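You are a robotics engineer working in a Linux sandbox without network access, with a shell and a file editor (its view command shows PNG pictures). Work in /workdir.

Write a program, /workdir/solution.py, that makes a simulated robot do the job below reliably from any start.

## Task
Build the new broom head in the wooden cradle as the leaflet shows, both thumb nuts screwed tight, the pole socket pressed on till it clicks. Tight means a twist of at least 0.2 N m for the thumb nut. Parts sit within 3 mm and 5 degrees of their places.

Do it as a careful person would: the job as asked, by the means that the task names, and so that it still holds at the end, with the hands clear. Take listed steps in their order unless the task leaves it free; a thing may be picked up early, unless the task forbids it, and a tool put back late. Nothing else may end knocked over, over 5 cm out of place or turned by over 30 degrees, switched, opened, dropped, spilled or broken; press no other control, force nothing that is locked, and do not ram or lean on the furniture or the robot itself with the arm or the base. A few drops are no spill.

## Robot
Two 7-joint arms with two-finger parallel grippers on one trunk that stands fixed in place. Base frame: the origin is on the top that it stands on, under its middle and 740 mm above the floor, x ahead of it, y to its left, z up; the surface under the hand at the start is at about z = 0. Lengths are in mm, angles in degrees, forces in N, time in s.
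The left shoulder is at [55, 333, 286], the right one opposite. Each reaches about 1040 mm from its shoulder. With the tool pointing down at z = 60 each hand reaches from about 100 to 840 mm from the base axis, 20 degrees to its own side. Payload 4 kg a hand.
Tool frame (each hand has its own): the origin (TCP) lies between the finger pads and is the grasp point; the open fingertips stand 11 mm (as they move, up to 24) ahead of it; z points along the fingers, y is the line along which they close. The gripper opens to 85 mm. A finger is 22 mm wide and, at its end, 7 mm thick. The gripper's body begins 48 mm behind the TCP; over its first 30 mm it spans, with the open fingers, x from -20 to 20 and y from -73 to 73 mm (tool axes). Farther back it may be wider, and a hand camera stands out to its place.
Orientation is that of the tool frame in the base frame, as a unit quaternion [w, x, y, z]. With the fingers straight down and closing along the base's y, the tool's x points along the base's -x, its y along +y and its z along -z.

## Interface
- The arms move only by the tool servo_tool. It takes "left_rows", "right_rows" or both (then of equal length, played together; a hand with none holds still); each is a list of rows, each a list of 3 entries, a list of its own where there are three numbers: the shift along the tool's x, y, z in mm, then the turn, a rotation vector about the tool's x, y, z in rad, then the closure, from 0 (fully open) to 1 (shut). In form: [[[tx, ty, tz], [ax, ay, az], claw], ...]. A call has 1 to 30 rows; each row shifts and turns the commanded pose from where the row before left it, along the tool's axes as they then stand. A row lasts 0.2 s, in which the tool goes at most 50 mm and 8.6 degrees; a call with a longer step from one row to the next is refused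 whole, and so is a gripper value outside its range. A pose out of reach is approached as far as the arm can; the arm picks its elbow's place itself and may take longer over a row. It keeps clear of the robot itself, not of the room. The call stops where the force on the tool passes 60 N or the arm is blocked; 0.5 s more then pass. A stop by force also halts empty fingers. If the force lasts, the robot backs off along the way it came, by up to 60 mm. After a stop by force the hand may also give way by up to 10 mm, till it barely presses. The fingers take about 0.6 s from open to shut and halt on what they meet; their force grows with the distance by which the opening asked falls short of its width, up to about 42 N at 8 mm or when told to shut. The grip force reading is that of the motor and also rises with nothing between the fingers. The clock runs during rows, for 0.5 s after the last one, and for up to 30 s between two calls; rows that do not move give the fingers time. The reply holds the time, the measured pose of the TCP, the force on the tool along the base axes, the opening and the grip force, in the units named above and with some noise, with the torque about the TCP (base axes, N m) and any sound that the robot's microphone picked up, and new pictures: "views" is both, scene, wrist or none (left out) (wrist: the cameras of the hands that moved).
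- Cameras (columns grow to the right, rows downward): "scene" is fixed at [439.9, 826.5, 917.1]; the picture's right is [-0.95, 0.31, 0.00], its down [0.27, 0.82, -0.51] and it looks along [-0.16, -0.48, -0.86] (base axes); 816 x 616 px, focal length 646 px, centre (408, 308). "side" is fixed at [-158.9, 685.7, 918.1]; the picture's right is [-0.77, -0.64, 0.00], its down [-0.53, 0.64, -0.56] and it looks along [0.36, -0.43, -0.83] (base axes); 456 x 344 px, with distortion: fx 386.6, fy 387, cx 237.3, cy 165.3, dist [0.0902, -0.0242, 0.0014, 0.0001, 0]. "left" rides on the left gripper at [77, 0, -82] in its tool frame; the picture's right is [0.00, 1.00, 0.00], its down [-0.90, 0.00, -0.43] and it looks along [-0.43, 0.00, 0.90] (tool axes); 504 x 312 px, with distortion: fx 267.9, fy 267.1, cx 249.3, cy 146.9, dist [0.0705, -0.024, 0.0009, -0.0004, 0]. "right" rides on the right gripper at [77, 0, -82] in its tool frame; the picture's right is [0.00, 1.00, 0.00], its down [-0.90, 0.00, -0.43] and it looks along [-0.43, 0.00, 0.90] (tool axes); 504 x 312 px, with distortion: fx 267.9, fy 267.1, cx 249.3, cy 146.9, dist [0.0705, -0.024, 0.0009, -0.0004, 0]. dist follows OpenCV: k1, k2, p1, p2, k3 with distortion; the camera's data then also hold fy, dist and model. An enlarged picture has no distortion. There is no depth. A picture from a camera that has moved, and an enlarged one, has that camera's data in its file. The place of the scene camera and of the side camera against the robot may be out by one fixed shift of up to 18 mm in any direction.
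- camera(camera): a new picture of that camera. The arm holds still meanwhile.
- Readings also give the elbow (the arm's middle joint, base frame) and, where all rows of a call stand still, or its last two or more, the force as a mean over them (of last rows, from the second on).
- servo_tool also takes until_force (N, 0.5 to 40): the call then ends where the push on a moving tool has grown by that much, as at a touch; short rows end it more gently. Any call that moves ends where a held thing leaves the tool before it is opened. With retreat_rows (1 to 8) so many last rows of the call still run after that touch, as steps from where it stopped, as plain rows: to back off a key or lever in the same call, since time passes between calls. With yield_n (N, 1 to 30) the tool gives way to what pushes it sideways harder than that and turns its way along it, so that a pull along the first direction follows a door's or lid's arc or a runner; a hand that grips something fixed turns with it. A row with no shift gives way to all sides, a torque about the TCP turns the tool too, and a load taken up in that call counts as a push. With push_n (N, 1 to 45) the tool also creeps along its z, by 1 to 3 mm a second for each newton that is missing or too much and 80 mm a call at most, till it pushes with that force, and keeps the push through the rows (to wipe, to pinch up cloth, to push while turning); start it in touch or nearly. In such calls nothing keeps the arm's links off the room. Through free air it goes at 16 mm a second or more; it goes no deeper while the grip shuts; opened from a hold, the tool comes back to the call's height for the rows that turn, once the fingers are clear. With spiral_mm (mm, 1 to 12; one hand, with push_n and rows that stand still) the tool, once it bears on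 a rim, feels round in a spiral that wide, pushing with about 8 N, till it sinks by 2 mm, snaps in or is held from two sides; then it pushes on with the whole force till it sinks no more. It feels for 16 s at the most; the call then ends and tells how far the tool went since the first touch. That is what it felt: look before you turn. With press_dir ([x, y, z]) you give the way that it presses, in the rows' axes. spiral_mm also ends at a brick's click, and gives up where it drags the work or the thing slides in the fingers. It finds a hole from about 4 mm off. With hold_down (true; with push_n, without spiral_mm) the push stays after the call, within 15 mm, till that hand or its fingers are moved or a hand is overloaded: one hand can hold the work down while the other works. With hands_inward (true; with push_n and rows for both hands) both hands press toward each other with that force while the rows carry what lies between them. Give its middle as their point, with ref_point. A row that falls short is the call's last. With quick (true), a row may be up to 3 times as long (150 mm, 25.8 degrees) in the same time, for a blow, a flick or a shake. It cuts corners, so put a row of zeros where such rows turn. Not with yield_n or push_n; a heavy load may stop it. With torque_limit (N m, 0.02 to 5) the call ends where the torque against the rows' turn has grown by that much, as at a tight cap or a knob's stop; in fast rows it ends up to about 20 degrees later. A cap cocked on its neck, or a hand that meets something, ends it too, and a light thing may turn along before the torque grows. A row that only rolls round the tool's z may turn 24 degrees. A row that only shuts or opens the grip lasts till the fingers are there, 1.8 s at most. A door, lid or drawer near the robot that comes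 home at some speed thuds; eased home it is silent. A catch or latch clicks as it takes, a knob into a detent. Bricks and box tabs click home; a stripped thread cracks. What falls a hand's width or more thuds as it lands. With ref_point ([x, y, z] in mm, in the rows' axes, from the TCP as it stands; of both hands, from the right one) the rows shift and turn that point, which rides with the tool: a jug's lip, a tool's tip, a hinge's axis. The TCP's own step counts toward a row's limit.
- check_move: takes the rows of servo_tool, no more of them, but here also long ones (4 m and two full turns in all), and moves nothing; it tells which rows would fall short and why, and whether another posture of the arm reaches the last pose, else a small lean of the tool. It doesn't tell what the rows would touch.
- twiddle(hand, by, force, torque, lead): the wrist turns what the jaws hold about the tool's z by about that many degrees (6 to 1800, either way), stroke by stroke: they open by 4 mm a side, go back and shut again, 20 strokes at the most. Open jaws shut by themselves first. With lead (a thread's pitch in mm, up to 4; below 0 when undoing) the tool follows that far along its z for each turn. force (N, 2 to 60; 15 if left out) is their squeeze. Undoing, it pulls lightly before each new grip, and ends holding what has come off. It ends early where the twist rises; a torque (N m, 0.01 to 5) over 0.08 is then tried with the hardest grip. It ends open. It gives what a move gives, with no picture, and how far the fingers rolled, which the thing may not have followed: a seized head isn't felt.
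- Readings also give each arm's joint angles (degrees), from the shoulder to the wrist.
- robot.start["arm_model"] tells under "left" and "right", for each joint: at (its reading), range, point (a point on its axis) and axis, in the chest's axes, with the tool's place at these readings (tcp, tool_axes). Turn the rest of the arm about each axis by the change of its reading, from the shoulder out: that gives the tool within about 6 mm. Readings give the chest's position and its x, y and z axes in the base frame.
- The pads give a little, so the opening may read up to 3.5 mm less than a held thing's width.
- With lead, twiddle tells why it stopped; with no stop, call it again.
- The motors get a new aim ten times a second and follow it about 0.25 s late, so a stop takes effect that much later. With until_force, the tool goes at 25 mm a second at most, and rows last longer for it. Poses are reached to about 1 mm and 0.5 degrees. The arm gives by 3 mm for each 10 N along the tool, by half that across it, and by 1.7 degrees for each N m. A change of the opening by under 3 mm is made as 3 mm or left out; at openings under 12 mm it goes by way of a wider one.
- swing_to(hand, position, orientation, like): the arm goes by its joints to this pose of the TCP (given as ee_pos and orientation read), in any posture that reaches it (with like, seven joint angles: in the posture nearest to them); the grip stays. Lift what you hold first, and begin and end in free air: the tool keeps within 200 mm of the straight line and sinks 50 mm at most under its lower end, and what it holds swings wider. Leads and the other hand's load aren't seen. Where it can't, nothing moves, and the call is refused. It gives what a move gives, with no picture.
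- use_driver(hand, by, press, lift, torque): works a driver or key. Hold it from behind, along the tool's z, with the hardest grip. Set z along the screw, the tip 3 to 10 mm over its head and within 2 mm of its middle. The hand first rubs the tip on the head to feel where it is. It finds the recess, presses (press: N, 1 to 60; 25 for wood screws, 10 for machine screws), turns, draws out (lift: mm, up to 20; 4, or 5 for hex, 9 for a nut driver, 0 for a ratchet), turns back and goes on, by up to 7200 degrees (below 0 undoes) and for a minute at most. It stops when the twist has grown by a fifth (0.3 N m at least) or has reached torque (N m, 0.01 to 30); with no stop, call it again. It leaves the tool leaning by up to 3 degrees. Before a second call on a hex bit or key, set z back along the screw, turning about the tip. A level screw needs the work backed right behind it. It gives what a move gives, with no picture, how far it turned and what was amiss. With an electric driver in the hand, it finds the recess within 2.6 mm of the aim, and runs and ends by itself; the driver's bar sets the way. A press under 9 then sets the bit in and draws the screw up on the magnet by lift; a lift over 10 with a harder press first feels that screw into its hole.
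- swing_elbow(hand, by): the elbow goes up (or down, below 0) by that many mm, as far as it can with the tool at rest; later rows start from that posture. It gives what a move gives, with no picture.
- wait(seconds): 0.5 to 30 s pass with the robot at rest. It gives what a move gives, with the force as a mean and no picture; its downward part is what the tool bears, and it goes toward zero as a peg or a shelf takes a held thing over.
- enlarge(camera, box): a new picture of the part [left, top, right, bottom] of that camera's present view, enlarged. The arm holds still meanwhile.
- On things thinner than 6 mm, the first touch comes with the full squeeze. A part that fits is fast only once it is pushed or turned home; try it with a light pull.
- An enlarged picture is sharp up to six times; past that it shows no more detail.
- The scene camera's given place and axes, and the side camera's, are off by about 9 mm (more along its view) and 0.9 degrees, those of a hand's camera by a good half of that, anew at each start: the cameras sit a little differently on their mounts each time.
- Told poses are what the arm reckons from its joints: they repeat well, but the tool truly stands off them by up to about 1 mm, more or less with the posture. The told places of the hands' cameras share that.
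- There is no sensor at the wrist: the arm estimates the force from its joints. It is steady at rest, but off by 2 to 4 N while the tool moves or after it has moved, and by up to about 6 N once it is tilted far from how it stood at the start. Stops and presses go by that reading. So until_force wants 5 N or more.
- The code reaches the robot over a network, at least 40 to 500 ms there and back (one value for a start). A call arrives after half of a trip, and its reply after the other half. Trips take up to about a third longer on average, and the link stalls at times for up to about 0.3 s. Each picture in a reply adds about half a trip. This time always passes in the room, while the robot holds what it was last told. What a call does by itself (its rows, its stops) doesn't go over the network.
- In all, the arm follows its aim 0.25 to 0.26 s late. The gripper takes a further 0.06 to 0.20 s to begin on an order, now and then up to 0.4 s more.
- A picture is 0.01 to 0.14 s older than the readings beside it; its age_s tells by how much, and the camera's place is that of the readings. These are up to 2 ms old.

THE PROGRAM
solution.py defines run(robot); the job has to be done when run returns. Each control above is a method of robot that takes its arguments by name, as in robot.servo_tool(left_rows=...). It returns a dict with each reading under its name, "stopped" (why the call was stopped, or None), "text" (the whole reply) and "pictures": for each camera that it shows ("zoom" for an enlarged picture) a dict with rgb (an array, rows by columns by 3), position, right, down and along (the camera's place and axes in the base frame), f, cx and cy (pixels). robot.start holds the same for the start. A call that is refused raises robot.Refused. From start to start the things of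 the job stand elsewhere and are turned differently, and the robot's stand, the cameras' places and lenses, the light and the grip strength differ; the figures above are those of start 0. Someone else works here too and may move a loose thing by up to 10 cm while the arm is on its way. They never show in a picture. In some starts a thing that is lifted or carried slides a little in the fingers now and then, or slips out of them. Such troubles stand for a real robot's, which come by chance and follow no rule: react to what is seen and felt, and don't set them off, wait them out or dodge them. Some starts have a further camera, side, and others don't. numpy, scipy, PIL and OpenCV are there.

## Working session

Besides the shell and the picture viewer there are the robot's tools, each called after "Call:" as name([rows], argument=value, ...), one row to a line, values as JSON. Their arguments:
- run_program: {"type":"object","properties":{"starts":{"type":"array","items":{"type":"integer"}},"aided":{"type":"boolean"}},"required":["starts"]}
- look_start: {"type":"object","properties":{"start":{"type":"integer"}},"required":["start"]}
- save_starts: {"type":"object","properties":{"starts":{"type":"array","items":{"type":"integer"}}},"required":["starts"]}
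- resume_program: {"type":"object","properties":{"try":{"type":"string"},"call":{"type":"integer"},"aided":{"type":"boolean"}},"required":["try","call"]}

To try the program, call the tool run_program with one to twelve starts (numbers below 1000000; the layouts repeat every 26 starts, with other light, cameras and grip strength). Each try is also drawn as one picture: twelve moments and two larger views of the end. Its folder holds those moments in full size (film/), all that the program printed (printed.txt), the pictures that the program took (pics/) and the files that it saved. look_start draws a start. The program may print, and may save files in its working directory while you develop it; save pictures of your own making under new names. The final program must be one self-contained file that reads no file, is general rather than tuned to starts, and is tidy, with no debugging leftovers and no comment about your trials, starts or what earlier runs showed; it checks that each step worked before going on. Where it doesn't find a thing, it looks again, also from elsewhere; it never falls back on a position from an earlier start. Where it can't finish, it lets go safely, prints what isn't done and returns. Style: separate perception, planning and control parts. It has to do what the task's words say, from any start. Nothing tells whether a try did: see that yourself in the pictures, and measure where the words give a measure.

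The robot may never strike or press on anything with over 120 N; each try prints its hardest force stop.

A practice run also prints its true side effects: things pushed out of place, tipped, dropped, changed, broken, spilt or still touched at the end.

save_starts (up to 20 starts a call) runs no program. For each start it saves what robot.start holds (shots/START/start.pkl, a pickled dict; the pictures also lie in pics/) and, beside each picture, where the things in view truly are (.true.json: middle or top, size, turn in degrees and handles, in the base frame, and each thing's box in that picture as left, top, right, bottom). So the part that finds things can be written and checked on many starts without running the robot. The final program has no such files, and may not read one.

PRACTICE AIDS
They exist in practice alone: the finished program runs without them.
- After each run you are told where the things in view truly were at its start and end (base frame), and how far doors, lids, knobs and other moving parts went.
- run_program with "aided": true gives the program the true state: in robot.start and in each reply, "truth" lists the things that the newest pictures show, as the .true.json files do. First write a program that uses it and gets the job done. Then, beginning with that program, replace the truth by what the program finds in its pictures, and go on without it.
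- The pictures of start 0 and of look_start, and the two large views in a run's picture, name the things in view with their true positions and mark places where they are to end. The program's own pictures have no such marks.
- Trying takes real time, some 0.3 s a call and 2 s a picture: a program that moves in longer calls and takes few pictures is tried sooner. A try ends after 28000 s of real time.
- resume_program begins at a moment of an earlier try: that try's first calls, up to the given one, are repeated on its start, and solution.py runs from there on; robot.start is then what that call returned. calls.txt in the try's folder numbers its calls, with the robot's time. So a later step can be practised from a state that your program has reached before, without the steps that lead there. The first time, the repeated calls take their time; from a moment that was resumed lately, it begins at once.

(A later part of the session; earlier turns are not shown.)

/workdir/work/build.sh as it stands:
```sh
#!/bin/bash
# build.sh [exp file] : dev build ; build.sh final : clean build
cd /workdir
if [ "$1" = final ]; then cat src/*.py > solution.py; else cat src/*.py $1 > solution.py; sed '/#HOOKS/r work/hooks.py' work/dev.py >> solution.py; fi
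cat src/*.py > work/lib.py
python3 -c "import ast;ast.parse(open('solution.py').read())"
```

```bash
cd /workdir && cat src/40_control.py src/50_scout.py
```

```text
# ======================================================================================
# Control
# ======================================================================================

def closure_for(width):
    return float(np.clip(1 - width / 85, 0, 1))


class Arm:
    """Moves one arm and keeps track of its commanded pose."""

    def __init__(self, robot, readings, hand):
        self.robot, self.readings, self.hand = robot, readings, hand
        self.aim = self.measured
        self.closure = 0.0
        self.held_width = self.held_force = None

    @property
    def measured(self):
        rotation = Rotation.from_quat(np.roll(self.readings[self.hand + "_orientation"], -1))
        return pose_of(rotation.as_matrix(), self.readings[self.hand + "_ee_pos"])

    @property
    def joints(self):
        return np.array(self.readings[self.hand + "_joint angles"])

    @property
    def width(self):
        return self.readings[self.hand + "_gripper_width"]

    @property
    def grip_force(self):
        return self.readings[self.hand + "_grip_force"]

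    @property
    def grip_changed(self):
        return abs(self.width - self.held_width) > 1.1 or abs(self.grip_force - self.held_force) > 5

    def _call(self, control, **arguments):
        before = self.measured
        try:
            reply = getattr(self.robot, control)(**arguments)
        except self.robot.Refused as refusal:
            raise NoWay(f"the {self.hand} arm refused a move: {refusal}") from refusal
        self.readings.update(reply)
        if reply["stopped"]:
            self.aim = self.measured
        if self.held_width and (self.width < self.held_width - 4 or "left the tool" in (reply["stopped"] or "")):
            self.aim, self.held_width = self.measured, None
            raise Dropped((before + self.aim)[:3, 3] / 2)
        return reply

    def swing(self, pose, joints):
        quaternion = np.roll(Rotation.from_matrix(pose[:3, :3]).as_quat(), 1)
        reply = self._call("swing_to", hand=self.hand, position=pose[:3, 3].tolist(),
                           orientation=quaternion.tolist(), like=joints.tolist())
        if not reply["stopped"]:
            self.aim = pose
        return reply

    def move(self, pose, speed=100.0, rest=0, **options):
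        """Goes straight to a pose, at a speed in mm/s."""
        distance, angle = difference(self.aim, pose)
        count = int(max(1, np.ceil(distance / (speed * 0.2)), np.ceil(angle / 6)))
        step = step_of(inverse(self.aim) @ pose) / count
        spin = Rotation.from_rotvec(step[3:])
        rows = [[(spin ** -i).apply(step[:3]).tolist(), step[3:].tolist(), self.closure] for i in range(count)]
        rows += [[[0, 0, 0], [0, 0, 0], self.closure]] * rest
        for first in range(0, len(rows), 30):
            reply = self._call("servo_tool", **{self.hand + "_rows": rows[first:first + 30]}, **options)
            if reply["stopped"]:
                return reply
        self.aim = self.measured if "push_n" in options else pose
        return reply

    def home_in(self, pose, **options):
        """Goes to a pose from where the tool is measured to be, which takes out the drift of earlier moves."""
        self.aim = self.measured
        return self.move(pose, **options)

    def touch_down(self, pose):
        """Goes down till it touches, a little past the pose at most, and returns its height over the pose."""
        far = self.measured[2, 3] - pose[2, 3] > 20
        if not (far and self.home_in(raised(pose, 16), speed=20, until_force=6)["stopped"]):
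            self.home_in(raised(pose, -9), speed=10, until_force=6)
        return self.measured[2, 3] - pose[2, 3]

    def feel_round(self):
        """Presses down and goes round in a spiral till the held part sinks in."""
        self.move(self.aim, rest=2, push_n=10, spiral_mm=3.5, press_dir=(-self.aim[2, :3]).tolist())

    def feel_down(self, pose):
        """Touches down, feeling round wherever the held part meets a rim, and returns the height over the pose."""
        height, before = self.touch_down(pose), np.inf
        while 2.5 < height < before - 2:
            self.feel_round()
            height, before = self.touch_down(shift(*(self.measured - pose)[:2, 3]) @ pose), height
        return height

    def grip(self, width):
        self.held_width = None
        if self.closure != closure_for(width):
            self.closure = closure_for(width)
            self.move(self.aim)

    def release(self, back=LOOK_BACK):
        """Opens the fingers and backs off along them."""
        self.grip(opening_for(self.width))
        self.move(self.aim @ shift(z=-35), speed=60)
        self.closure = 0.0
        self.move(self.aim @ shift(z=35 - back))

    def screw(self, degrees, torque, lead):
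        reply = self._call("twiddle", hand=self.hand, by=degrees, force=20, torque=torque, lead=lead)
        self.aim, self.closure = self.measured, closure_for(self.width)
        return reply

    def picture(self, box=None):
        if box is None:
            return self.robot.camera(camera=self.hand)["pictures"][self.hand]
        return self.robot.enlarge(camera=self.hand, box=box)["pictures"]["zoom"]


class Rig:
    """Both arms, moved along planned ways."""

    def __init__(self, robot, world):
        self.robot = robot
        readings = dict(robot.start)
        self.arms = {hand: Arm(robot, readings, hand) for hand in HANDS}
        self.planner = Planner(robot.start, world)
        self.loads = {hand: np.zeros((0, 4)) for hand in HANDS}
        self.bumps = 0

    def balls(self, hand):
        return np.r_[hand_balls(self.arms[hand].width), self.loads[hand]]

    def surroundings(self, hand, without=()):
        other = self.arms[other_hand(hand)]
        return self.planner.surroundings(hand, without, other.joints, other.width)

    def _swing(self, hand, pose, joints):
        """Follows a straight joint path, in shorter and shorter pieces where the arm refuses it as a whole."""
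        arm = self.arms[hand]
        try:
            reply = arm.swing(pose, joints)
        except NoWay:
            if np.abs(joints - arm.joints).max() > 20:
                middle = (arm.joints + joints) / 2
                self._swing(hand, self.planner.chains[hand].place(middle)[0][0], middle)
                return np.abs(arm.joints - middle).max() < 12 and self._swing(hand, pose, joints)
            reply = arm.home_in(pose)
            if difference(arm.measured, pose)[0] > 8:
                arm.aim = arm.measured
                raise
        if reply["stopped"]:
            self.bumps += 1
            raise Trouble(f"the {hand} arm was stopped on its way")
        return True

    def _follow(self, hand, pose, joints):
        """Swings to a goal, planning anew where the arm takes another posture; False where there is no way."""
        arm, chain = self.arms[hand], self.planner.chains[hand]
        for _ in range(6):
            way = self.planner.way(hand, arm.joints, joints, self.balls(hand), self.surroundings(hand))
            if way is None:
                break
            try:
                if all(self._swing(hand, chain.place(waypoint)[0][0], waypoint)
                       and np.abs(arm.joints - waypoint).max() < 12 for waypoint in way[:-1]):
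                    if self._swing(hand, pose, joints):
                        return True
            except NoWay:
                break
        return False

    def travel(self, hand, goals):
        """Swings to the first goal (tool pose, joint angles) that there is a way to, and returns its index."""
        for index in itertools.islice(itertools.cycle(range(min(len(goals), 6))), 12):
            if self._follow(hand, *goals[index]):
                return index
        raise NoWay(f"no way was found for the {hand} arm")

    def ranked(self, hand, poses, least_gap):
        """The best posture for each of the poses that can be reached, the easiest first."""
        balls, surroundings, goals = self.balls(hand), self.surroundings(hand), []
        for pose in poses:
            cost, joints = self.planner.postures(hand, [pose], balls, surroundings, least_gap)
            if len(cost):
                cost = cost + np.abs(joints - self.arms[hand].joints).max(1) / 90
                goals.append((cost.min(), pose, joints[cost.argmin()]))
        return [goal[1:] for goal in sorted(goals, key=lambda goal: goal[0])]

    def park(self, hand):
        """Takes an empty hand up and out of the way."""
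        if not self.arms[hand].held_width and np.abs(self.arms[hand].joints - PARKED)[:6].max() > 25:
            self.travel(hand, [(self.planner.chains[hand].place(PARKED)[0][0], PARKED)])


def camera_pose(eye, target, heading):
    """The tool pose that looks from eye at target, with the top of the picture toward a heading."""
    along = unit(np.subtract(target, eye))
    right = unit(np.cross(along, turn("z", heading)[:3, 0]))
    return pose_of(np.c_[right, np.cross(along, right), along], eye) @ inverse(CAMERA_MOUNT)


# ======================================================================================
# Looking round
# ======================================================================================

COUNTS = {"leaflet": 1, "carton": 1, "cradle": 1, "frame": 1, "cover": 1, "strip": 1, "block": 4, "socket": 1,
          "nut": 2}
# Stations (eye, target) for looking over the table; y counts toward the hand's own side.
FIRST_STATIONS = [((340, 130, 520), (450, 100, 0)), ((340, 230, 520), (370, 490, 0)), ((400, 230, 500), (200, 260, 0))]
FURTHER_STATIONS = [((300, 20, 480), (200, 60, 0)), ((300, 330, 480), (520, 330, 0)), ((380, 280, 480), (230, 560, 0))]
# The share of its outline that the pictures must bear out for a part that is expected, one that is being sought,
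# and one that a close look has just found.
LEAST_SUPPORT = 0.45
FALLEN_SUPPORT = 0.58
FAINT_SUPPORT = 0.35


class Scout:
    """Takes the hand cameras round the table and keeps the world up to date."""

    def __init__(self, rig, world):
        self.rig, self.world = rig, world
        self.cameras = {hand: Camera() for hand in HANDS}

    def _view(self, hand, picture):
        arm, other = self.rig.arms[hand], self.rig.arms[other_hand(hand)]
        robot = np.r_[MAST_BALLS, self.rig.planner.body(hand, arm.joints)[:15],
                      self.rig.planner.body(other.hand, other.joints, other.width)] * (1, 1, 1, 0.9)
        if arm.measured[2, 3] > 240:
            self.cameras[hand].learn_cast(picture["rgb"])
        return View(picture, self.cameras[hand], arm.measured, arm.width, robot)

    def view(self, hand):
        return self._view(hand, self.rig.arms[hand].picture())

    def zoom(self, hand, whole, points, margin):
        """An enlarged view of points that show in the whole view just taken."""
        box = whole.box_round(points, margin)
        if box[2] - box[0] > 0.8 * whole.size[0]:
            return whole
        return View(self.rig.arms[hand].picture(box), whole.camera, whole.tool, self.rig.arms[hand].width, whole.robot)

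    def view_from(self, hand, poses, least_gap=12):
        """The view from the easiest of the tool poses in a list, or no view where none can be reached."""
        self.rig.park(other_hand(hand))
        try:
            self.rig.travel(hand, self.rig.ranked(hand, poses, least_gap))
        except NoWay:
            return []
        return [self.view(hand)]

    # ---- The whole table

    def overlook(self, stations, views):
        """Adds views from the stations to the given ones."""
        for hand, side in zip(HANDS, (1, -1)):
            for station in stations:
                eye, target = np.multiply(station, (1, side, 1))
                views += self.view_from(hand, [camera_pose(eye, target, heading)
                                               for heading in (0, 25, -25, 155, 180, 205)])
        return views

    def take_stock(self, views, bounds=None):
        """Adds the missing things that the views show, and returns the kinds that are still missing."""
        world = self.world
        for kind, count in COUNTS.items():
            known = [thing for thing in world.things if thing.kind in COUNTS]
            if len(world.all(kind)) < count:
                found = identify(kind, views, bounds or world.bounds(), known, count - len(world.all(kind)))
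                world.things += found
                if found and kind + " holder" in SHAPES and not world.all(kind + " holder"):
                    world.things.append(holder_of(kind + " holder", found, views))
        return [kind for kind, count in COUNTS.items() if len(world.all(kind)) < count]

    def calibrate(self, hand, overviews):
        """Turns the hand over the empty cradle to learn how its camera sits, and returns the new views."""
        cradle, views = self.world.all("cradle")[0], []
        for heading, along, height in [(-135, 0, 250), (-45, 0, 160), (45, 0, 250), (135, 0, 160),
                                       (90, 70, 200), (-90, -70, 200)]:
            for extra in (0, 60, 140):
                pose = cradle.pose @ shift(along, 0, height + extra) @ turn("z", heading) @ DOWN
                found = self.view_from(hand, [pose @ turn("x", lean) for lean in (0, -12, 12)])
                views += found
                if found:
                    break
        earlier = [view for view in overviews if view.camera is self.cameras[hand]]
        if calibrate(views + earlier, cradle, self.world.besides(cradle)) < 0.5:
            raise Trouble(f"the {hand} camera could not be calibrated on the cradle")
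        return views

    def survey(self):
        """Finds all the things on the table and calibrates both cameras."""
        views = [self._view(hand, self.rig.robot.start["pictures"][hand]) for hand in HANDS]
        for stations in (FIRST_STATIONS, FURTHER_STATIONS):
            self.world.things = []
            self.world.widen(*table_extent(self.overlook(stations, views)))
            if not self.take_stock(views):
                break
        if not (self.world.all("cradle") and self.world.all("leaflet")):
            raise Trouble("the cradle and the leaflet were not both found")
        self.world.floor = 0.0
        for hand in HANDS[::-1]:
            views += self.calibrate(hand, views)
        self.world.things = self.world.all("cradle")
        self.take_stock(views)

    # ---- Single things

    def _adopt(self, thing, seen, least=LEAST_SUPPORT):
        thing.score = seen.score
        if seen.score > least:
            thing.pose = seen.pose
        return seen.score > least

    def inspect(self, hand, thing):
        """Refines the place of a thing in front of the hand; False where it is not seen there."""
        whole, others = self.view(hand), self.world.besides(thing)
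        spread = [6, 6, 0, 0, 0, 0 if thing.kind in ROUND and abs(thing.pose[2, 2]) > 0.9 else 5]
        seen = refine(thing, [self.zoom(hand, whole, thing.corners, 12)], spread, others)
        if thing.kind in ("frame", "cover") and seems_slid(seen, whole, others):
            return False
        return self._adopt(thing, seen, FAINT_SUPPORT if thing.fallen and not thing.seated else LEAST_SUPPORT)

    def line_up(self, hand, base):
        """Refines the place of the part under the hand."""
        self._adopt(base, refine(base, [self.view(hand)], [3, 3, 0, 0, 0, 1], self.world.besides(base)))

    def sees_held(self, hand, thing):
        """Whether the hand's own camera shows a held thing where it is thought to be."""
        arm = self.rig.arms[hand]
        view = View(arm.picture(), self.cameras[hand], arm.measured, arm.width)
        return fit(Thing(thing.kind, thing.pose), [view], [3, 1.5, 3, 0, 0, 0], pivot=arm.measured) > LEAST_SUPPORT

    def look_round(self, hand, point, distance, lean, count, thing=None):
        """Yields up to count views of a point from well apart, the easiest first; the thing must show in them."""
        self.rig.park(other_hand(hand))
        other = self.rig.arms[other_hand(hand)]
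        robot = np.r_[MAST_BALLS, self.rig.planner.body(other.hand, other.joints, other.width)]
        eyes = {heading: point + distance * (turn("z", heading) @ turn("y", lean))[:3, 2]
                for heading in range(0, 360, 20)}
        if thing:
            shares = {heading: in_sight(thing, eye, self.world.besides(thing), robot) for heading, eye in eyes.items()}
            eyes = {heading: eye for heading, eye in eyes.items() if shares[heading] > 0.5 * max(shares.values())}
        for _ in range(count):
            poses = [camera_pose(eye, point, heading + roll) for heading, eye in eyes.items()
                     for roll in (0, 45, -45, 90, -90, 180)]
            for view in self.view_from(hand, poses, least_gap=22):
                side = unit((view.eye - point)[:2])
                eyes = {heading: eye for heading, eye in eyes.items() if unit((eye - point)[:2]) @ side < 0.3}
                yield view

    def side_views(self, hand, thing, distance, margin):
        """Enlarged views of a thing from two sides."""
        return [self.zoom(hand, whole, thing.corners, margin)
                for whole in self.look_round(hand, thing.middle, distance, 50, 2, thing)]

    def examine(self, hand, thing):
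        """Measures the whole pose of a thing from two sides; False where it is not seen there."""
        views, pivot = self.side_views(hand, thing, 280, 16), thing.pose @ shift(*thing.shape.middle)
        spread = [4, 4, 14, 5, 5, 0] if thing.kind in ROUND else [4, 4, 14, 7, 3, 2]
        return self._adopt(thing, refine(thing, views, spread, self.world.besides(thing), pivot))

    def off_centre(self, hand, thing, base):
        """The level shift from a base to the thing on it, as the same views show both; zero where they do not."""
        views = self.side_views(hand, thing, 280, 16)
        top, bottom = (refine(each, views, [3, 3, 2, 0, 0, 1], self.world.besides(each)) for each in (thing, base))
        return (top.pose - bottom.pose)[:2, 3] * (min(top.score, bottom.score) > LEAST_SUPPORT)

    def tell_ends(self, hand, thing):
        """Finds out which way round a lying socket is."""
        views, others = self.side_views(hand, thing, 280, 12), self.world.besides(thing)
        turned = Thing(thing.kind, shift(*thing.middle) @ turn("z", 180) @ shift(*-thing.middle) @ thing.pose)
        return self._adopt(thing, max((refine(guess, views, [6, 6, 1, 0, 0, 6], others) for guess in (thing, turned)),
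                                      key=lambda guess: guess.score))

    def watch(self, hand, thing, base=None):
        """Lets the other hand measure where a held thing is: against the part under it, where one is given."""
        views = self.side_views(other_hand(hand), thing, 360, 30)
        seen = refine_held(thing, views, self.world.besides(thing), self.rig.arms[hand].measured @ shift(z=12))
        seen_base = base and refine(base, views, [3, 3, 1, 0, 0, 1], self.world.besides(base, thing))
        if base and seen_base.score > LEAST_SUPPORT:
            seen.pose = base.pose @ inverse(seen_base.pose) @ seen.pose
        return self._adopt(thing, seen)

    # ---- Things that are not where they were

    def missing(self, kind):
        return len(self.world.all(kind)) < COUNTS[kind]

    def search(self, hand, point):
        """Looks again round a point, and over the whole table if a loose thing is still missing then."""
        world = self.world
        views = list(self.look_round(hand, np.r_[point[:2], 0], 430, 20, 3))
        for kind in SEATS:
            doubted = [thing for thing in world.loose(kind)
                       if not thing.fallen and np.linalg.norm(thing.middle[:2] - point[:2]) < 200]
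            world.things = world.besides(*doubted, *(world.all(kind + " holder") if doubted else []))
        if set(self.take_stock(views, world.bounds(point, 260))) & set(SEATS):
            self.take_stock(self.overlook(FIRST_STATIONS + FURTHER_STATIONS, views))

    def look_closely(self, guess):
        """The part as it seems to lie in close views of a guess."""
        hand, known, views = nearest_hand(guess), self.world.things, []
        for whole in self.look_round(hand, guess.middle, 300, 45, 3, guess):
            views.append(self.zoom(hand, whole, guess.corners, 25))
        if not views:
            return Thing(guess.kind, guess.pose)
        reach = np.linalg.norm(guess.shape.high - guess.shape.low) / 2 + 35
        closer = find_anyhow(guess.kind, views, self.world.bounds(guess.middle, reach), known)
        return pin_down([Thing(guess.kind, guess.pose), *closer], views, known)

    def make_sure(self, guess):
        """The fallen part as it lies, where a close look is sure of it or two such looks agree; else None."""
        thing, agreed = self.look_closely(guess), False
        if LEAST_SUPPORT < thing.score <= FALLEN_SUPPORT and thing.kind not in ROUND and thing.pose[2, 2] < 0.9:
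            first, thing = thing, self.look_closely(thing)
            agreed = thing.score > LEAST_SUPPORT and alike(first, thing)
        thing.fallen = thing.examined = True
        return thing if agreed or thing.score > FALLEN_SUPPORT else None

    def _guesses(self, hand, kind, point, likely):
        """Yields guesses of a lost part: in the likely poses, round a point, and then all over the table."""
        world, tried = self.world, []
        views = list(self.look_round(hand, np.r_[point[:2], 30], 430, 35, 3))
        for reach, most in ((260, 2), (np.inf, 6)):
            if np.isinf(reach):
                self.overlook(FIRST_STATIONS + FURTHER_STATIONS, views)
            yield from find_in_place(kind, views, world.things, likely)[:1]
            for guess in find_anyhow(kind, views, world.bounds(point, reach), world.things):
                if len(tried) < most and all(np.linalg.norm(guess.middle - spot) > 40 for spot in tried):
                    tried.append(guess.middle)
                    yield guess

    def find_fallen(self, hand, kind, point, likely):
        """Seeks a part that may lie anyhow, and adds it to the world; None where it is not found."""
        for guess in self._guesses(hand, kind, point, likely):
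            thing = self.make_sure(guess)
            if thing:
                self.world.things.append(thing)
                return thing
        return None
```

```bash
cd /workdir && cat src/10_parts.py && sed -n 55,110p runs/059_start30571/calls.txt | cut -c1-260 && cat runs/059_start30571/printed.txt
```

```text
# ======================================================================================
# The parts and the hand. Each part has its origin under its middle and x along its length.
# ======================================================================================

STUD_X = 102.0
SIDES = (-1, 1)


def frame_shape():
    solids = [cone(2.9, 2.9, 11, 49, x=side * STUD_X) for side in SIDES]
    for side in SIDES:
        solids += [box(-114, 114, side * 22.7, side * 28, 0, 11.8), box(-114, 114, side * 2.5, side * 10.4, 0, 11.8),
                   box(side * 86.5, side * 114, -28, 28, 0, 11.8), box(-11.6, 11.6, side * 2.5, side * 28, 0, 11.8)]
        solids += [box(end * 80.6, end * 114, side * 2.5, side * 28, 0, 11.8) for end in SIDES]
    return Shape(solids)


def cradle_shape():
    solids = [slab(150.3, 45.2, 0, 11.5)]
    for end in SIDES:
        solids += [box(end * 98.7, end * 128.3, -37.9, 37.9, 1, 73.5),
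                   box(end * 115.8, end * 128.3, -37.9, 37.9, 1, 81.7)]
        solids += [box(end * 98.7, end * 128.3, side * 29.5, side * 37.9, 1, 81.7) for side in SIDES]
    return Shape(solids)


SHAPES = {
    "cradle": cradle_shape(),
    "frame": frame_shape(),
    "strip": Shape([slab(85.4, 1.75, 0, 68), slab(88, 4.4, 67, 70), slab(15.7, 4.3, 69, 87.7)]),
    "block": Shape([slab(32.2, 4.4, 0, 55), slab(33.7, 5.55, 54.3, 68), slab(36.9, 7.4, 67, 70),
                    slab(17.7, 4.75, 69, 87.6)], spacing=2),
    "cover": Shape([slab(114.2, 28, 0, 25.9), cone(15, 15, 25, 28.8), cone(5.4, 5.4, 28, 45.4)],
                   hole(3.7, 25.9, 1, -STUD_X) + hole(3.7, 25.9, 1, STUD_X)),
    "nut": Shape([cone(8.6, 8.6, 0, 4), cone(8.6, 13.3, 3.2, 5.01), cone(13.3, 13.3, 5, 15.1),
                  cone(12.2, 12.2, 15, 16)], hole(3.3, 16, 1) + hole(4.1, 0, -1), spacing=2),
    "socket": Shape([cone(15, 15, 0, 26), cone(15, 13.2, 26, 60)], hole(7.4, 0, -1) + hole(9.1, 60, 1)),
    "strip holder": Shape([slab(100, 25, 0, 30)]),
    "block holder": Shape([slab(100, 50, 0, 36)]),
    "leaflet": Shape([Solid(rectangle(-210, 210, -96.5, 96.5), rectangle(-210, 210, -1, 1), 0, 265)], spacing=8),
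    "carton": Shape([slab(125, 35, 0, 120)], spacing=6),
}

# Where each kind of part is set down: the part that carries it, and its places on that part.
SEATS = {"frame": ("cradle", [(0, 0, 74)]),
         "strip": ("frame", [(0, 0, -54.5)]),
         "block": ("frame", [(46.1 * end, 16.5 * side, -54.5) for end in SIDES for side in SIDES]),
         "cover": ("frame", [(0, 0, 12)]),
         "nut": ("frame", [(STUD_X * end, 0, 43.5) for end in SIDES]),
         "socket": ("cover", [(0, 0, 39)])}
# How much farther down a part goes when it is screwed or pressed home.
HOME_TRAVEL = {"nut": 5.5, "socket": 10.0}
SEATED = 3.0  # a part this near the level of its seat is in it
ROUND = ("nut", "socket")

# The ways a thing can rest on the table, as rolls about its length; it starts in the first.
ROLLS = {"frame": (0, 90, 127), "cover": (0, 90, 139), "strip": (0, 87.7), "block": (0, 87.4),
         "nut": (0, 90, 180), "socket": (92.5, 0, 180)}
IN_HOLDER = {"strip": 6.0, "block": 6.0}
ALONG, ACROSS, UPWARD = np.eye(3)


def rest_pose(kind, x, y, heading, roll=None):
    """How a thing of this kind rests with its middle over a point, on the table or upright in its holder."""
    roll = ROLLS.get(kind, [0])[0] if roll is None else roll
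    pose = turn("z", heading) @ turn("x", roll) @ shift(*-SHAPES[kind].middle)
    height = IN_HOLDER.get(kind, 0.0) if roll == 0 else 0.0
    return shift(x, y, height - carry(pose, SHAPES[kind].corners)[:, 2].min()) @ pose


class Grip(NamedTuple):
    """A place on a part for the pads."""
    point: tuple
    width: float
    floor: float = -np.inf  # a grip that can seat the part keeps the fingertips above this height on it
    cost: float = 0.0
    closing: np.ndarray = ACROSS
    offsets: tuple = (0,)  # how far to the side of the point the middle of the pads may lie


GRIPS = {"frame": [Grip((x, 0, 6), 56, 2.5, abs(x) / 20) for x in (0, -35, 35, -62, 62)],
         "strip": [Grip((0, 0, 80), 8.8, 72.5)],
         "block": [Grip((0, 0, 80), 9.9, 72.5)],
         "cover": [Grip((x, 0, 14), 56, 4, abs(x) / 20) for x in (0, -35, 35, -62, 62)],
         "nut": [Grip((0, 0, 9), 26.8, 2.5)],
         "socket": [Grip((0, 0, 24), 30, 4)]}
ASIDE = (-3, 3, -6, 6)
# Further grips, for a part that has fallen.
RESCUE_GRIPS = {
    "frame": [Grip((x, y, 5.9), 11.8, cost=2, closing=UPWARD) for x in (-60, 60) for y in (-24, 24)],
    "cover": [Grip((x, y, 13), 25.9, cost=2, closing=UPWARD) for x in (-60, 60) for y in (-24, 24)],
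    "strip": [Grip((0, 0, 83), 31.4, cost=2, closing=ALONG, offsets=(0, *ASIDE))]
             + [Grip((x, 0, z), 3.5, cost=3) for x, z in ((-72, 45), (72, 45), (0, 12))]
             + [Grip((x, 0, 68), 8.8, cost=5) for x in (-70, -45, 45, 70)],
    "block": [Grip((0, 0, 52), 67.4, cost=1, closing=ALONG), Grip((0, 0, 28), 64.4, cost=3, closing=ALONG),
              Grip((0, 0, 83), 35.4, cost=4, closing=ALONG, offsets=(0, *ASIDE)), Grip((0, 0, 20), 8.8, cost=3)],
    "nut": [Grip((0, 0, 9), 26.8, 2.5, 1, offsets=ASIDE), Grip((0, 0, 8), 26.8, cost=2, offsets=(0, *ASIDE)),
            Grip((0, 0, 8), 16, cost=3, closing=UPWARD, offsets=(0, *ASIDE))],
    "socket": [Grip((0, 0, 24), 30, cost=2), Grip((0, 0, 45), 28.4, 4, 2),
               Grip((0, 0, 30), 60, cost=3, closing=UPWARD, offsets=(0, *ASIDE))]}

CAMERA_MOUNT = pose_of(np.array([[0, -0.9026, -0.4305], [1, 0, 0], [0, -0.4305, 0.9026]]), (77, 0, -82))


def fingertip(width):
    """How far the fingertips stand ahead of the TCP."""
    return np.interp(width, [0, 30, 56, 72, 85], [24, 23.5, 20, 16, 11])


def finger_solids(width):
    """The fingers as far as the hand camera sees them, in the tool frame."""
    half, tip = width / 2, fingertip(width)
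    solids = []
    for side in SIDES:
        solids += [box(-11.5, 11.5, side * (half - 0.5), side * (half + 8), tip - 40, tip + 0.5),
                   box(-9, 9, side * half, side * (half + 14), tip - 45, tip - 12),
                   box(-19, 19, side * (half + 1), side * (half + 40), tip - 62, tip - 40)]
    return solids


class Thing:
    def __init__(self, kind, pose):
        self.kind = kind
        self.shape = SHAPES[kind]
        self.pose = pose
        self.score = 0.0
        self.seated = False
        self.examined = False
        self.fallen = False
        self.origins = []  # the poses from which it has been picked up

    @property
    def middle(self):
        return carry(self.pose, self.shape.middle)

    @property
    def corners(self):
        return carry(self.pose, self.shape.corners)

    def level(self, height):
        """Stands the thing upright at a height, where it is."""
        heading = np.degrees(np.arctan2(self.pose[1, 0], self.pose[0, 0]))
        self.pose = shift(*self.middle[:2], height) @ turn("z", heading)

    def off_level(self, seat, travel=0.0):
        """How far the thing, at its worst end, is over a seat or under its travel; infinite where it is beside it."""
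        local = inverse(seat) @ self.pose
        if np.hypot(*local[:2, 3]) > 7 or local[2, 2] < 0.9:
            return np.inf
        return max(local[2, 3], -travel - local[2, 3], 0) + np.abs(local[2, :2]) @ self.shape.high[:2]

    def sits_in(self, seat, slack=0.0):
        return self.off_level(seat, HOME_TRAVEL.get(self.kind, 0.0)) < SEATED + slack


class World:
    """What is known of the table: the things on it, and how far it is free of walls."""

    def __init__(self, start):
        self.things = []
        self.grips = []  # the tool poses in which a hand has gone for a part
        self.left = max(415.0, start["left_ee_pos"][1] + 100)
        self.right = min(-415.0, start["right_ee_pos"][1] - 100)
        self.back = 630.0
        self.floor = 285.0

    def all(self, kind):
        return [thing for thing in self.things if thing.kind == kind]

    def loose(self, kind):
        return [thing for thing in self.all(kind) if not thing.seated]

    def besides(self, *excluded):
        return [thing for thing in self.things if thing not in excluded]

    def widen(self, back, left, right):
        """Takes the room to be free, but for a margin, as far as the table has been seen."""
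        self.back = max(self.back, back - 25)
        self.left, self.right = max(self.left, left - 80), min(self.right, right + 80)

    def bounds(self, point=(0, 0), reach=np.inf):
        """The part of the table (x0, x1, y0, y1) within reach of a point."""
        x, y = point[:2]
        return (max(0, x - reach), min(self.back + 25, x + reach),
                max(self.right - 80, y - reach), min(self.left + 80, y + reach))

    def walls(self):
        """The limits of the free room to the back, left and right, moved out to where a fallen part lies."""
        points = np.concatenate([[(self.back, self.left, 0), (self.back, self.right, 0)],
                                 *(thing.corners for thing in self.things if thing.fallen)])
        return points[:, 0].max(), points[:, 1].max(), points[:, 1].min()


55 140.8 s servo_tool
56 143.5 s servo_tool
57 144.4 s servo_tool
58 145.6 s servo_tool
59 147.2 s servo_tool
60 149.9 s swing_to
61 150.0 s camera
62 150.1 s enlarge
63 153.5 s swing_to
64 153.6 s camera
65 157.9 s swing_to
66 158.0 s camera
67 158.1 s enlarge
68 159.6 s servo_tool
69 159.6 s camera
70 160.9 s servo_tool
71 161.8 s servo_tool
72 163.6 s servo_tool
73 164.8 s servo_tool
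74 166.2 s servo_tool
75 166.9 s servo_tool
76 169.2 s swing_to
77 170.9 s swing_to
78 171.0 s camera
79 172.1 s servo_tool
80 173.4 s servo_tool
81 177.0 s servo_tool
82 178.7 s servo_tool
83 195.8 s servo_tool
84 197.0 s servo_tool
85 200.2 s swing_to
86 200.3 s camera
87 200.4 s enlarge
88 233.4 s swing_to
89 234.8 s servo_tool
90 236.4 s servo_tool
91 236.4 s camera
92 237.7 s servo_tool
93 239.1 s servo_tool
94 240.3 s servo_tool
95 257.5 s servo_tool
96 258.5 s servo_tool
97 275.6 s servo_tool
98 276.7 s servo_tool
99 279.8 s swing_to
100 279.9 s camera
101 280.0 s enlarge
102 283.8 s swing_to
103 283.9 s camera
104 284.0 s enlarge
105 290.2 s swing_to
106 291.6 s servo_tool
107 292.7 s servo_tool
108 292.8 s camera
109 294.1 s servo_tool
110 295.5 s servo_tool
While fitting the strip: the strip did not go into its place.
While fitting the strip: the fingers did not close on the frame.
While fitting the strip: the head is no longer in the cradle.
While fitting the strip: the head is no longer in the cradle.
While fitting the strip: the head is no longer in the cradle.
While fitting the strip: the head is no longer in the cradle.
While fitting the strip: the head is no longer in the cradle.
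While fitting the strip: the head is no longer in the cradle.
While fitting the strip: the head is no longer in the cradle.
While fitting the strip: the head is no longer in the cradle.
While fitting the strip: the head is no longer in the cradle.
While fitting the strip: the head is no longer in the cradle.
Stopped because the head is no longer in the cradle. Not done: strip, block, block, block, block, cover, nut, nut, socket.
```

```bash
cd /workdir && cat work/dev.py && printf "MAX_TROUBLES = 3\nSTOP_AFTER = 'block'\nVERBOSE = 1\n" > work/exp4.py && work/build.sh work/exp4.py
```

```text
# ---- dev wrapper
import pickle, time
np.set_printoptions(precision=1, suppress=True, linewidth=200)
LOG = []; STATES = {}; VERBOSE = globals().get('VERBOSE', 0); RESUME = globals().get('RESUME'); B = []; NOTE = open('notes.txt', 'w')
KINDS = {'slotted frame':'frame','bristle block':'block','squeegee strip':'strip','head cover':'cover','thumb nut':'nut','pole socket':'socket'}
def note(*a):
    print(f'[{len(LOG)-1}]', *a, file=NOTE, flush=True)
def _state():
    b = B[0]; w = b.world
    return dict(things=[(t.kind, t.pose.copy(), t.seated) for t in w.things], extra=[dict(examined=t.examined, fallen=t.fallen, origins=list(t.origins)) for t in w.things], room=(w.left, w.right, w.back, w.floor), hand=b.hand,
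                cams={h: (c.correction.copy(), np.median(c.table_pixels, axis=0)[None] if len(c.table_pixels) else c.table_pixels) for h, c in b.scout.cameras.items()},
                arms={h: (a.aim.copy(), a.closure) for h, a in b.rig.arms.items()})
class Rec:
    def __init__(s, r):
        s.r = r; s.start = r.start; s.Refused = r.Refused; s.t0 = time.time()
        if RESUME:
            L, S = pickle.load(open(f'/workdir/runs/{RESUME[0]}/log.pkl', 'rb')); LOG.extend(L[:RESUME[1] + 1]); STATES.update({k: v for k, v in S.items() if k <= RESUME[1]})
            s.start = dict(L[0][2])
            for n, k, o in LOG[1:]: s.start.update({a: b for a, b in o.items() if a != 'pictures'})
            s.state = S.get(RESUME[1] + 1) or S[RESUME[1]]
        else: LOG.append(('start', {}, r.start))
    def __getattr__(s, n):
        def f(**k):
            st = _state() if B else None
            try: o = getattr(s.r, n)(**k)
            except s.Refused as e:
                note('   REFUSED', n, {a: np.round(b, 2) for a, b in k.items() if a in ('position', 'like')}, e); raise
            STATES[len(LOG)] = st; LOG.append((n, k, o))
            if 'clock' in o:
                h = k.get('hand', 'left' if 'left_rows' in k else 'right')
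                extra = [l for l in o['text'].split('\n') if not l.startswith(('left', 'right', 'clock', 'chest', 'stops so', 'stopped'))]
                odd = o['stopped'] and 'as much as was asked' not in o['stopped'] and 'it sank and' not in o['stopped']; extra = [e for e in extra if 'since the first' not in e]
                if VERBOSE or odd or extra:
                    note(f"   {o['clock']:.0f}s/{time.time()-s.t0:.0f} {n[:5]} {h[0]}", o[h + '_ee_pos'], 'w', o[h + '_gripper_width'], 'j7', o[h + '_joint angles'][6], 'F%s M%s' % (o[h + '_ft_force'], o[h + '_moment']),
                      {a: b for a, b in k.items() if a in ('until_force', 'push_n', 'spiral_mm')} or '', (o['stopped'] or '')[:160], *extra)
            return o
        return f
def _wrap(cls, name, show):
    if not hasattr(cls, name): return
    f = getattr(cls, name)
    def g(self, *a, **k):
        pre = show(self, a, None, None)
        try: r = f(self, *a, **k)
        except Trouble as e: note(name, 'TROUBLE', e); raise
        note(name, show(self, a, r, pre)); return r
    setattr(cls, name, g)
def _st(T): return (step_of(T) * [1, 1, 1, 57.3, 57.3, 57.3]).round(1)
def _true(t):
    for n, k, o in LOG[:-4:-1]:
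        c = [(np.array(x['centre']) - t.middle, x) for x in o.get('truth', []) if KINDS.get(x['name']) == t.kind]
        if c:
            d, x = min(c, key=lambda e: np.linalg.norm(e[0]))
            return f' TRUE-EST {d}' + (f" tilt {x.get('tilt')}/{np.degrees(np.arccos(np.clip(t.pose[2, 2], -1, 1))):.0f}" if t.fallen else '')
    return ''
_init = Builder.__init__
def _binit(s, robot):
    _init(s, robot); B.append(s)
    if RESUME:
        st = robot.state; s.hand = st['hand']; w = s.world; w.left, w.right, w.back, w.floor = st['room']
        for k, p, seated in st['things']: w.things.append(Thing(k, p)); w.things[-1].seated = seated
        for t, e in zip(w.things, st.get('extra', [])): vars(t).update(e)
        for h in HANDS:
            s.scout.cameras[h].correction, s.scout.cameras[h].table_pixels = st['cams'][h]
            s.rig.arms[h].aim, s.rig.arms[h].closure = st['arms'][h]
        s.scout.survey = lambda: None
        if not globals().get('LOST'):
            for k in SEATS:
                for t in w.loose(k) if w.all(SEATS[k][0]) else []: s.note_seat(t)
Builder.__init__ = _binit
#HOOKS
_run = run
def run(robot):
    try: _run(Rec(robot))
    finally: STATES[len(LOG)] = _state(); pickle.dump((LOG, STATES), open('log.pkl', 'wb'))
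```

Call:
run_program(starts=[30571], aided=true)

```text
start 30571: the program crashed; ended at 224 s after 100 calls; force stops 0; side effects: none; picture: runs/060_start30571/film.png
truly, at the start (base frame, mm): slotted frame middle [467.0, -202.0, 25.0], turned -86.0 degrees; bristle block middle [257.0, 286.0, 50.0], turned -95.0 degrees; bristle block middle [312.0, 280.0, 50.0], turned -95.0 degrees; bristle block middle [247.0, 186.0, 50.0], turned -95.0 degrees; bristle block middle [303.0, 181.0, 50.0], turned -95.0 degrees; squeegee strip middle [416.0, 192.0, 50.0], turned -80.0 degrees; head cover middle [172.0, -442.0, 23.0], turned 79.0 degrees; thumb nut middle [350.0, -326.0, 8.0], turned -156.0 degrees; thumb nut middle [393.0, -136.0, 8.0], turned 94.0 degrees; pole socket middle [255.0, -287.0, 15.0], turned 164.0 degrees; leaflet middle [616.0, -8.0, 133.0], turned -90.0 degrees; strip holder middle [415.0, 192.0, 15.0], turned -80.0 degrees; bristle holder middle [280.0, 233.0, 18.0], turned -95.0 degrees
truly, at the end (base frame, mm): slotted frame middle [299.0, -89.0, 99.0], turned -90.0 degrees; bristle block middle [257.0, 286.0, 50.0], turned -95.0 degrees; bristle block middle [312.0, 280.0, 50.0], turned -95.0 degrees; bristle block middle [247.0, 186.0, 50.0], turned -95.0 degrees; bristle block middle [303.0, 181.0, 50.0], turned -95.0 degrees; squeegee strip middle [299.0, -89.0, 64.0], turned -89.0 degrees; head cover middle [172.0, -442.0, 23.0], turned 79.0 degrees; thumb nut middle [350.0, -326.0, 8.0], turned -156.0 degrees; thumb nut middle [393.0, -136.0, 8.0], turned 94.0 degrees; pole socket middle [255.0, -287.0, 15.0], turned 164.0 degrees; leaflet middle [616.0, -8.0, 133.0], turned -90.0 degrees; strip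 holder middle [415.0, 192.0, 15.0], turned -80.0 degrees; bristle holder middle [280.0, 233.0, 18.0], turned -95.0 degrees
stop
```

```bash
cd /workdir && sed -n '/^\[5[0-9]\]/,$p' runs/060_start30571/notes.txt | cut -c1-330
```

```text
[50]    137s/85 servo l [466.8, -200.7, 58.5] w 56.1 j7 33.3 F[0.4, -1.7, -1.5] M[0.23, 0.09, 0.0]  
[51]    138s/86 servo l [467.0, -200.9, 64.5] w 56.1 j7 33.3 F[1.1, -1.3, -2.0] M[0.31, 0.2, -0.02]  
[51] pick left cost 1.7 tilt 0 w 56.1 t 138
[52]    140s/88 swing l [382.4, -158.7, 146.4] w 56.1 j7 30.8 F[-0.4, -1.2, -0.5] M[0.16, 0.05, 0.02]  
[53]    142s/89 swing l [300.2, -89.7, 155.5] w 56.1 j7 29.0 F[0.8, -2.9, -1.3] M[0.46, 0.14, 0.15]  
[54]    143s/90 servo l [300.1, -89.6, 127.6] w 56.1 j7 28.7 F[0.4, -1.1, -0.8] M[0.12, 0.06, 0.16]  
[55]    144s/91 servo l [300.0, -89.3, 110.3] w 56.1 j7 28.6 F[0.7, -2.3, -0.2] M[0.44, 0.09, 0.05] {'until_force': 8} 
[56]    147s/93 servo l [300.5, -90.0, 97.8] w 56.1 j7 28.8 F[2.2, -2.5, -0.4] M[0.46, 0.25, 0.06] {'until_force': 6} stopped in row 9 (left hand): the force on the tool changed by as much as was asked; the commanded pose now lies on the row's line, as far along as the tool got
[56] touch_down err [ 0.4 -0.4  0.1] F [2.2, -2.5, -0.4]
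[57]    148s/93 servo l [300.6, -90.1, 97.7] w 72.0 j7 28.7 F[1.1, -1.3, 0.4] M[0.17, 0.1, 0.06]  
[58]    149s/94 servo l [299.8, -89.6, 132.5] w 72.0 j7 28.7 F[1.0, -1.1, -0.2] M[0.23, 0.17, -0.03]  
[59]    150s/94 servo l [300.2, -88.8, 222.8] w 85.3 j7 28.7 F[0.5, -2.3, -0.6] M[0.36, 0.15, -0.02]  
[60]    153s/96 swing l [196.1, -128.3, 235.6] w 85.3 j7 62.9 F[1.8, -1.4, 0.1] M[0.11, 0.29, 0.23]  
[63]    157s/98 swing l [423.1, -103.9, 223.7] w 85.3 j7 25.9 F[2.3, -0.7, -1.1] M[0.06, 0.21, 0.0]  
[64] examine frame l True sup 0.89 mid [300.9 -90.7  99. ] moved [-0.6 -0.5  0.5 -0.3 -0.2  0.2] TRUE-EST [ 0.1 -0.3  0. ]
[64] bring ----- seated True h 0.0 real 99
[64] plan 
[65]    162s/101 swing l [416.8, 192.5, 228.3] w 85.3 j7 57.9 F[1.2, -1.3, -0.9] M[0.3, 0.08, 0.08]  
[67] inspect strip l True sup 0.81 mid [416.5 192.6  49.9] moved [ 0.2  0.4  0.   0.   0.  -0.4] TRUE-EST [-0.5 -0.6  0.1]
[68]    163s/103 servo l [416.7, 192.2, 158.2] w 85.3 j7 59.2 F[0.5, 0.0, -0.2] M[-0.04, -0.03, 0.15]  
[69] inspect strip l True sup 0.82 mid [416.4 192.   49.9] moved [-0.6  0.1  0.   0.  -0.   0.1] TRUE-EST [-0.4  0.   0.1]
[70]    165s/104 servo l [416.1, 192.0, 147.4] w 24.8 j7 58.9 F[0.9, 0.4, 0.8] M[0.03, 0.13, 0.01]  
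[71]    166s/104 servo l [416.5, 191.7, 132.1] w 24.8 j7 58.8 F[0.2, -1.2, 0.4] M[0.2, 0.07, 0.06]  
[72]    168s/105 servo l [416.5, 191.9, 103.5] w 24.8 j7 59.0 F[1.2, -1.4, 0.6] M[0.22, 0.15, 0.19] {'until_force': 10} 
[73]    169s/106 servo l [416.4, 191.8, 103.5] w 9.2 j7 58.3 F[0.2, -0.9, 0.1] M[0.27, 0.06, 0.25]  
[74]    170s/107 servo l [416.3, 191.3, 138.9] w 9.2 j7 58.2 F[1.1, -0.3, -2.5] M[0.1, 0.13, -0.01]  
[75]    171s/108 servo l [416.2, 191.2, 153.0] w 9.2 j7 58.1 F[1.9, -1.2, -2.8] M[0.3, 0.24, -0.11]  
[75] pick left cost 0.0 tilt 0 w 9.2 t 171
[76]    174s/110 swing l [439.2, 8.8, 243.4] w 9.2 j7 36.7 F[1.0, -0.6, -1.9] M[0.2, 0.15, 0.01]  
[77]    175s/111 swing l [300.3, -91.2, 233.8] w 8.8 j7 25.4 F[0.7, 0.5, -0.8] M[0.03, 0.02, 0.14]  
[78] line_up frame l None sup 0.71 mid [300.2 -90.8  98.4] moved [-0.1  0.7  0.   0.   0.  -0.1] TRUE-EST [ 0.8 -0.2  0.6]
[79]    176s/112 servo l [299.9, -90.9, 205.5] w 8.8 j7 25.0 F[1.1, -0.4, -0.1] M[0.26, 0.25, 0.13]  
[80]    178s/113 servo l [300.0, -91.1, 188.9] w 8.8 j7 24.7 F[0.3, -0.4, 1.0] M[0.1, -0.06, 0.08] {'until_force': 8} 
[81]    181s/115 servo l [299.6, -90.6, 132.8] w 8.8 j7 23.8 F[1.3, 0.0, -0.8] M[-0.04, 0.15, 0.07] {'until_force': 6} 
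[82]    183s/117 servo l [300.0, -91.7, 122.3] w 8.8 j7 23.5 F[0.6, -1.5, 0.5] M[0.32, 0.14, 0.07] {'until_force': 6} stopped in row 9 (left hand): the force on the tool changed by as much as was asked; the commanded pose now lies on the row's line, as far along as the tool got
[82] touch_down err [-0.2 -0.7  5.4] F [0.6, -1.5, 0.5]
[83]    201s/140 servo l [300.2, -90.1, 121.5] w 8.8 j7 22.1 F[0.9, 0.1, 8.0] M[-0.4, 0.22, -0.07] {'push_n': 10, 'spiral_mm': 3.5} 
[83] feel_round [ 0.2  1.6 -0.8]
[84]    202s/141 servo l [299.4, -89.2, 121.6] w 8.8 j7 22.2 F[1.2, -1.8, 1.7] M[0.19, -0.06, 0.04] {'until_force': 6} stopped in row 2 (left hand): the force on the tool changed by as much as was asked; the commanded pose now lies on the row's line, as far along as the tool got
[84] touch_down err [-0.8  0.9  4.7] F [1.2, -1.8, 1.7]
[85]    205s/145 swing r [385.0, -237.4, 256.3] w 85.3 j7 -49.3 F[1.7, 0.5, 3.3] M[-0.31, 0.05, 0.06]  
[88]    209s/150 swing r [461.0, -30.2, 256.8] w 85.3 j7 -14.4 F[1.2, -1.5, -1.4] M[0.18, 0.21, -0.1]  
[90] watch strip l True sup 0.86 mid [299.9 -90.6  63.6] moved [-1.7  0.8 -4.4  1.2  0.1  0.1] TRUE-EST [-0.9  1.6  0.4]
[91]    213s/156 swing r [414.3, -328.8, 763.1] w 85.3 j7 -1.0 F[-2.9, -3.0, 0.3] M[0.25, -0.3, 0.13]  
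[92]    214s/157 servo l [298.9, -89.0, 121.6] w 24.8 j7 22.2 F[1.3, -0.4, -0.5] M[0.23, 0.19, 0.03]  
[93]    215s/158 servo l [298.7, -88.9, 156.8] w 24.8 j7 22.7 F[-0.4, -0.8, -1.8] M[0.19, 0.16, 0.09]  
[94]    217s/159 servo l [298.1, -89.4, 247.1] w 85.3 j7 24.0 F[0.5, -2.4, -1.4] M[0.51, 0.03, 0.14]  
[95]    220s/160 swing l [195.9, -128.8, 200.9] w 85.3 j7 60.1 F[0.6, -1.1, -1.1] M[0.24, 0.13, 0.09]  
[98]    223s/163 swing l [423.3, -104.8, 189.0] w 85.3 j7 28.9 F[1.1, -0.5, -1.4] M[0.08, 0.31, -0.06]  
[100] examine strip l True sup 0.77 mid [298.8 -89.   64. ] moved [ 1.7  1.   0.4 -0.2 -0.1 -0.2] TRUE-EST [0.2 0.  0. ]
[100] bring ----- seated True h 0.0 real 164
```

```bash
cd /workdir && sed -n 110,160p runs/059_start30571/calls.txt | tr '\n' ';' ; cat work/pp.py; ls runs/059_start30571/pics | grep png | tr '\n' ' ' | cut -c1-2500; python3 work/pp.py 059_start30571 86 87 91 137 140 151
```

```text
110 295.5 s servo_tool;111 296.6 s servo_tool;112 313.8 s servo_tool;113 314.8 s servo_tool;114 331.9 s servo_tool;115 332.9 s servo_tool;116 336.0 s swing_to;117 336.1 s camera;118 336.2 s enlarge;119 339.9 s swing_to;120 339.9 s camera;121 340.0 s enlarge;122 346.1 s swing_to;123 347.5 s servo_tool;124 348.4 s servo_tool;125 349.9 s servo_tool;126 350.7 s servo_tool;127 353.4 s swing_to;128 354.4 s servo_tool;129 355.8 s servo_tool;130 359.4 s servo_tool;131 362.1 s servo_tool;132 363.0 s servo_tool;133 364.2 s servo_tool;134 365.7 s servo_tool;135 368.7 s swing_to;136 368.7 s camera;137 368.9 s enlarge;138 372.6 s swing_to;139 372.6 s camera;140 372.8 s enlarge;141 376.4 s swing_to;142 378.3 s servo_tool;143 379.3 s servo_tool;144 381.1 s servo_tool;145 382.4 s servo_tool;146 388.0 s servo_tool;147 389.7 s servo_tool;148 391.3 s servo_tool;149 394.6 s swing_to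;150 394.6 s camera;151 394.8 s enlarge;152 397.8 s swing_to;153 397.9 s camera;154 399.3 s swing_to;155 399.4 s camera;156 402.4 s swing_to;157 402.5 s camera;158 402.6 s enlarge;159 404.1 s swing_to;160 404.2 s camera;import re,glob,cv2,numpy as np,json,sys,os
def index(run):
    d=f'/workdir/runs/{run}/';m={int(l.split()[0]):l.split()[3] for l in open(d+'calls.txt')}
    pics=sorted([p for p in glob.glob(d+'pics/*.png') if '/000_' not in p],key=lambda s:int(os.path.basename(s).split('_')[0]))
    return dict(zip([i for i in m if m[i] in('camera','enlarge')],pics))
if __name__=='__main__':
    d=index(sys.argv[1]);ims=[]
    for i in map(int,sys.argv[2:]):
        im=cv2.resize(cv2.imread(d[i]),(504,312));im=(255*(im/255.)**.7).astype(np.uint8);cv2.putText(im,str(i),(5,20),0,.7,(0,0,255),2);ims.append(im)
    ims+=[ims[0]*0]*(-len(ims)%3)
    cv2.imwrite('/workdir/work/m.png',np.vstack([np.hstack(ims[i:i+3]) for i in range(0,len(ims),3)]))
000_left.png 000_right.png 000_scene.png 000_side.png 005_left.png 008_left.png 010_left.png 014_right.png 016_right.png 018_right.png 021_right.png 023_right.png 026_right.png 028_right.png 031_right.png 034_right.png 039_left.png 042_left.png 045_left.png 047_left.png 050_left.png 053_left.png 056_left.png 058_left.png 077_left.png 078_zoom.png 080_left.png 083_left.png 084_zoom.png 086_left.png 096_left.png 106_right.png 107_zoom.png 112_left.png 123_right.png 124_zoom.png 126_right.png 127_zoom.png 132_left.png 143_right.png 144_zoom.png 146_right.png 147_zoom.png 164_left.png 165_zoom.png 167_left.png 168_zoom.png 179_left.png 180_zoom.png 182_left.png 184_left.png 186_left.png 187_zoom.png 189_left.png 190_zoom.png 192_left.png 194_left.png 197_left.png 198_zoom.png 200_left.png 201_zoom.png 203_left.png 205_left.png 207_left.png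 208_zoom.png 210_left.png 211_zoom.png 213_left.png 215_left.png 217_left.png 218_zoom.png 220_left.png 221_zoom.png 224_left.png 226_left.png 228_left.png 229_zoom.png 
```

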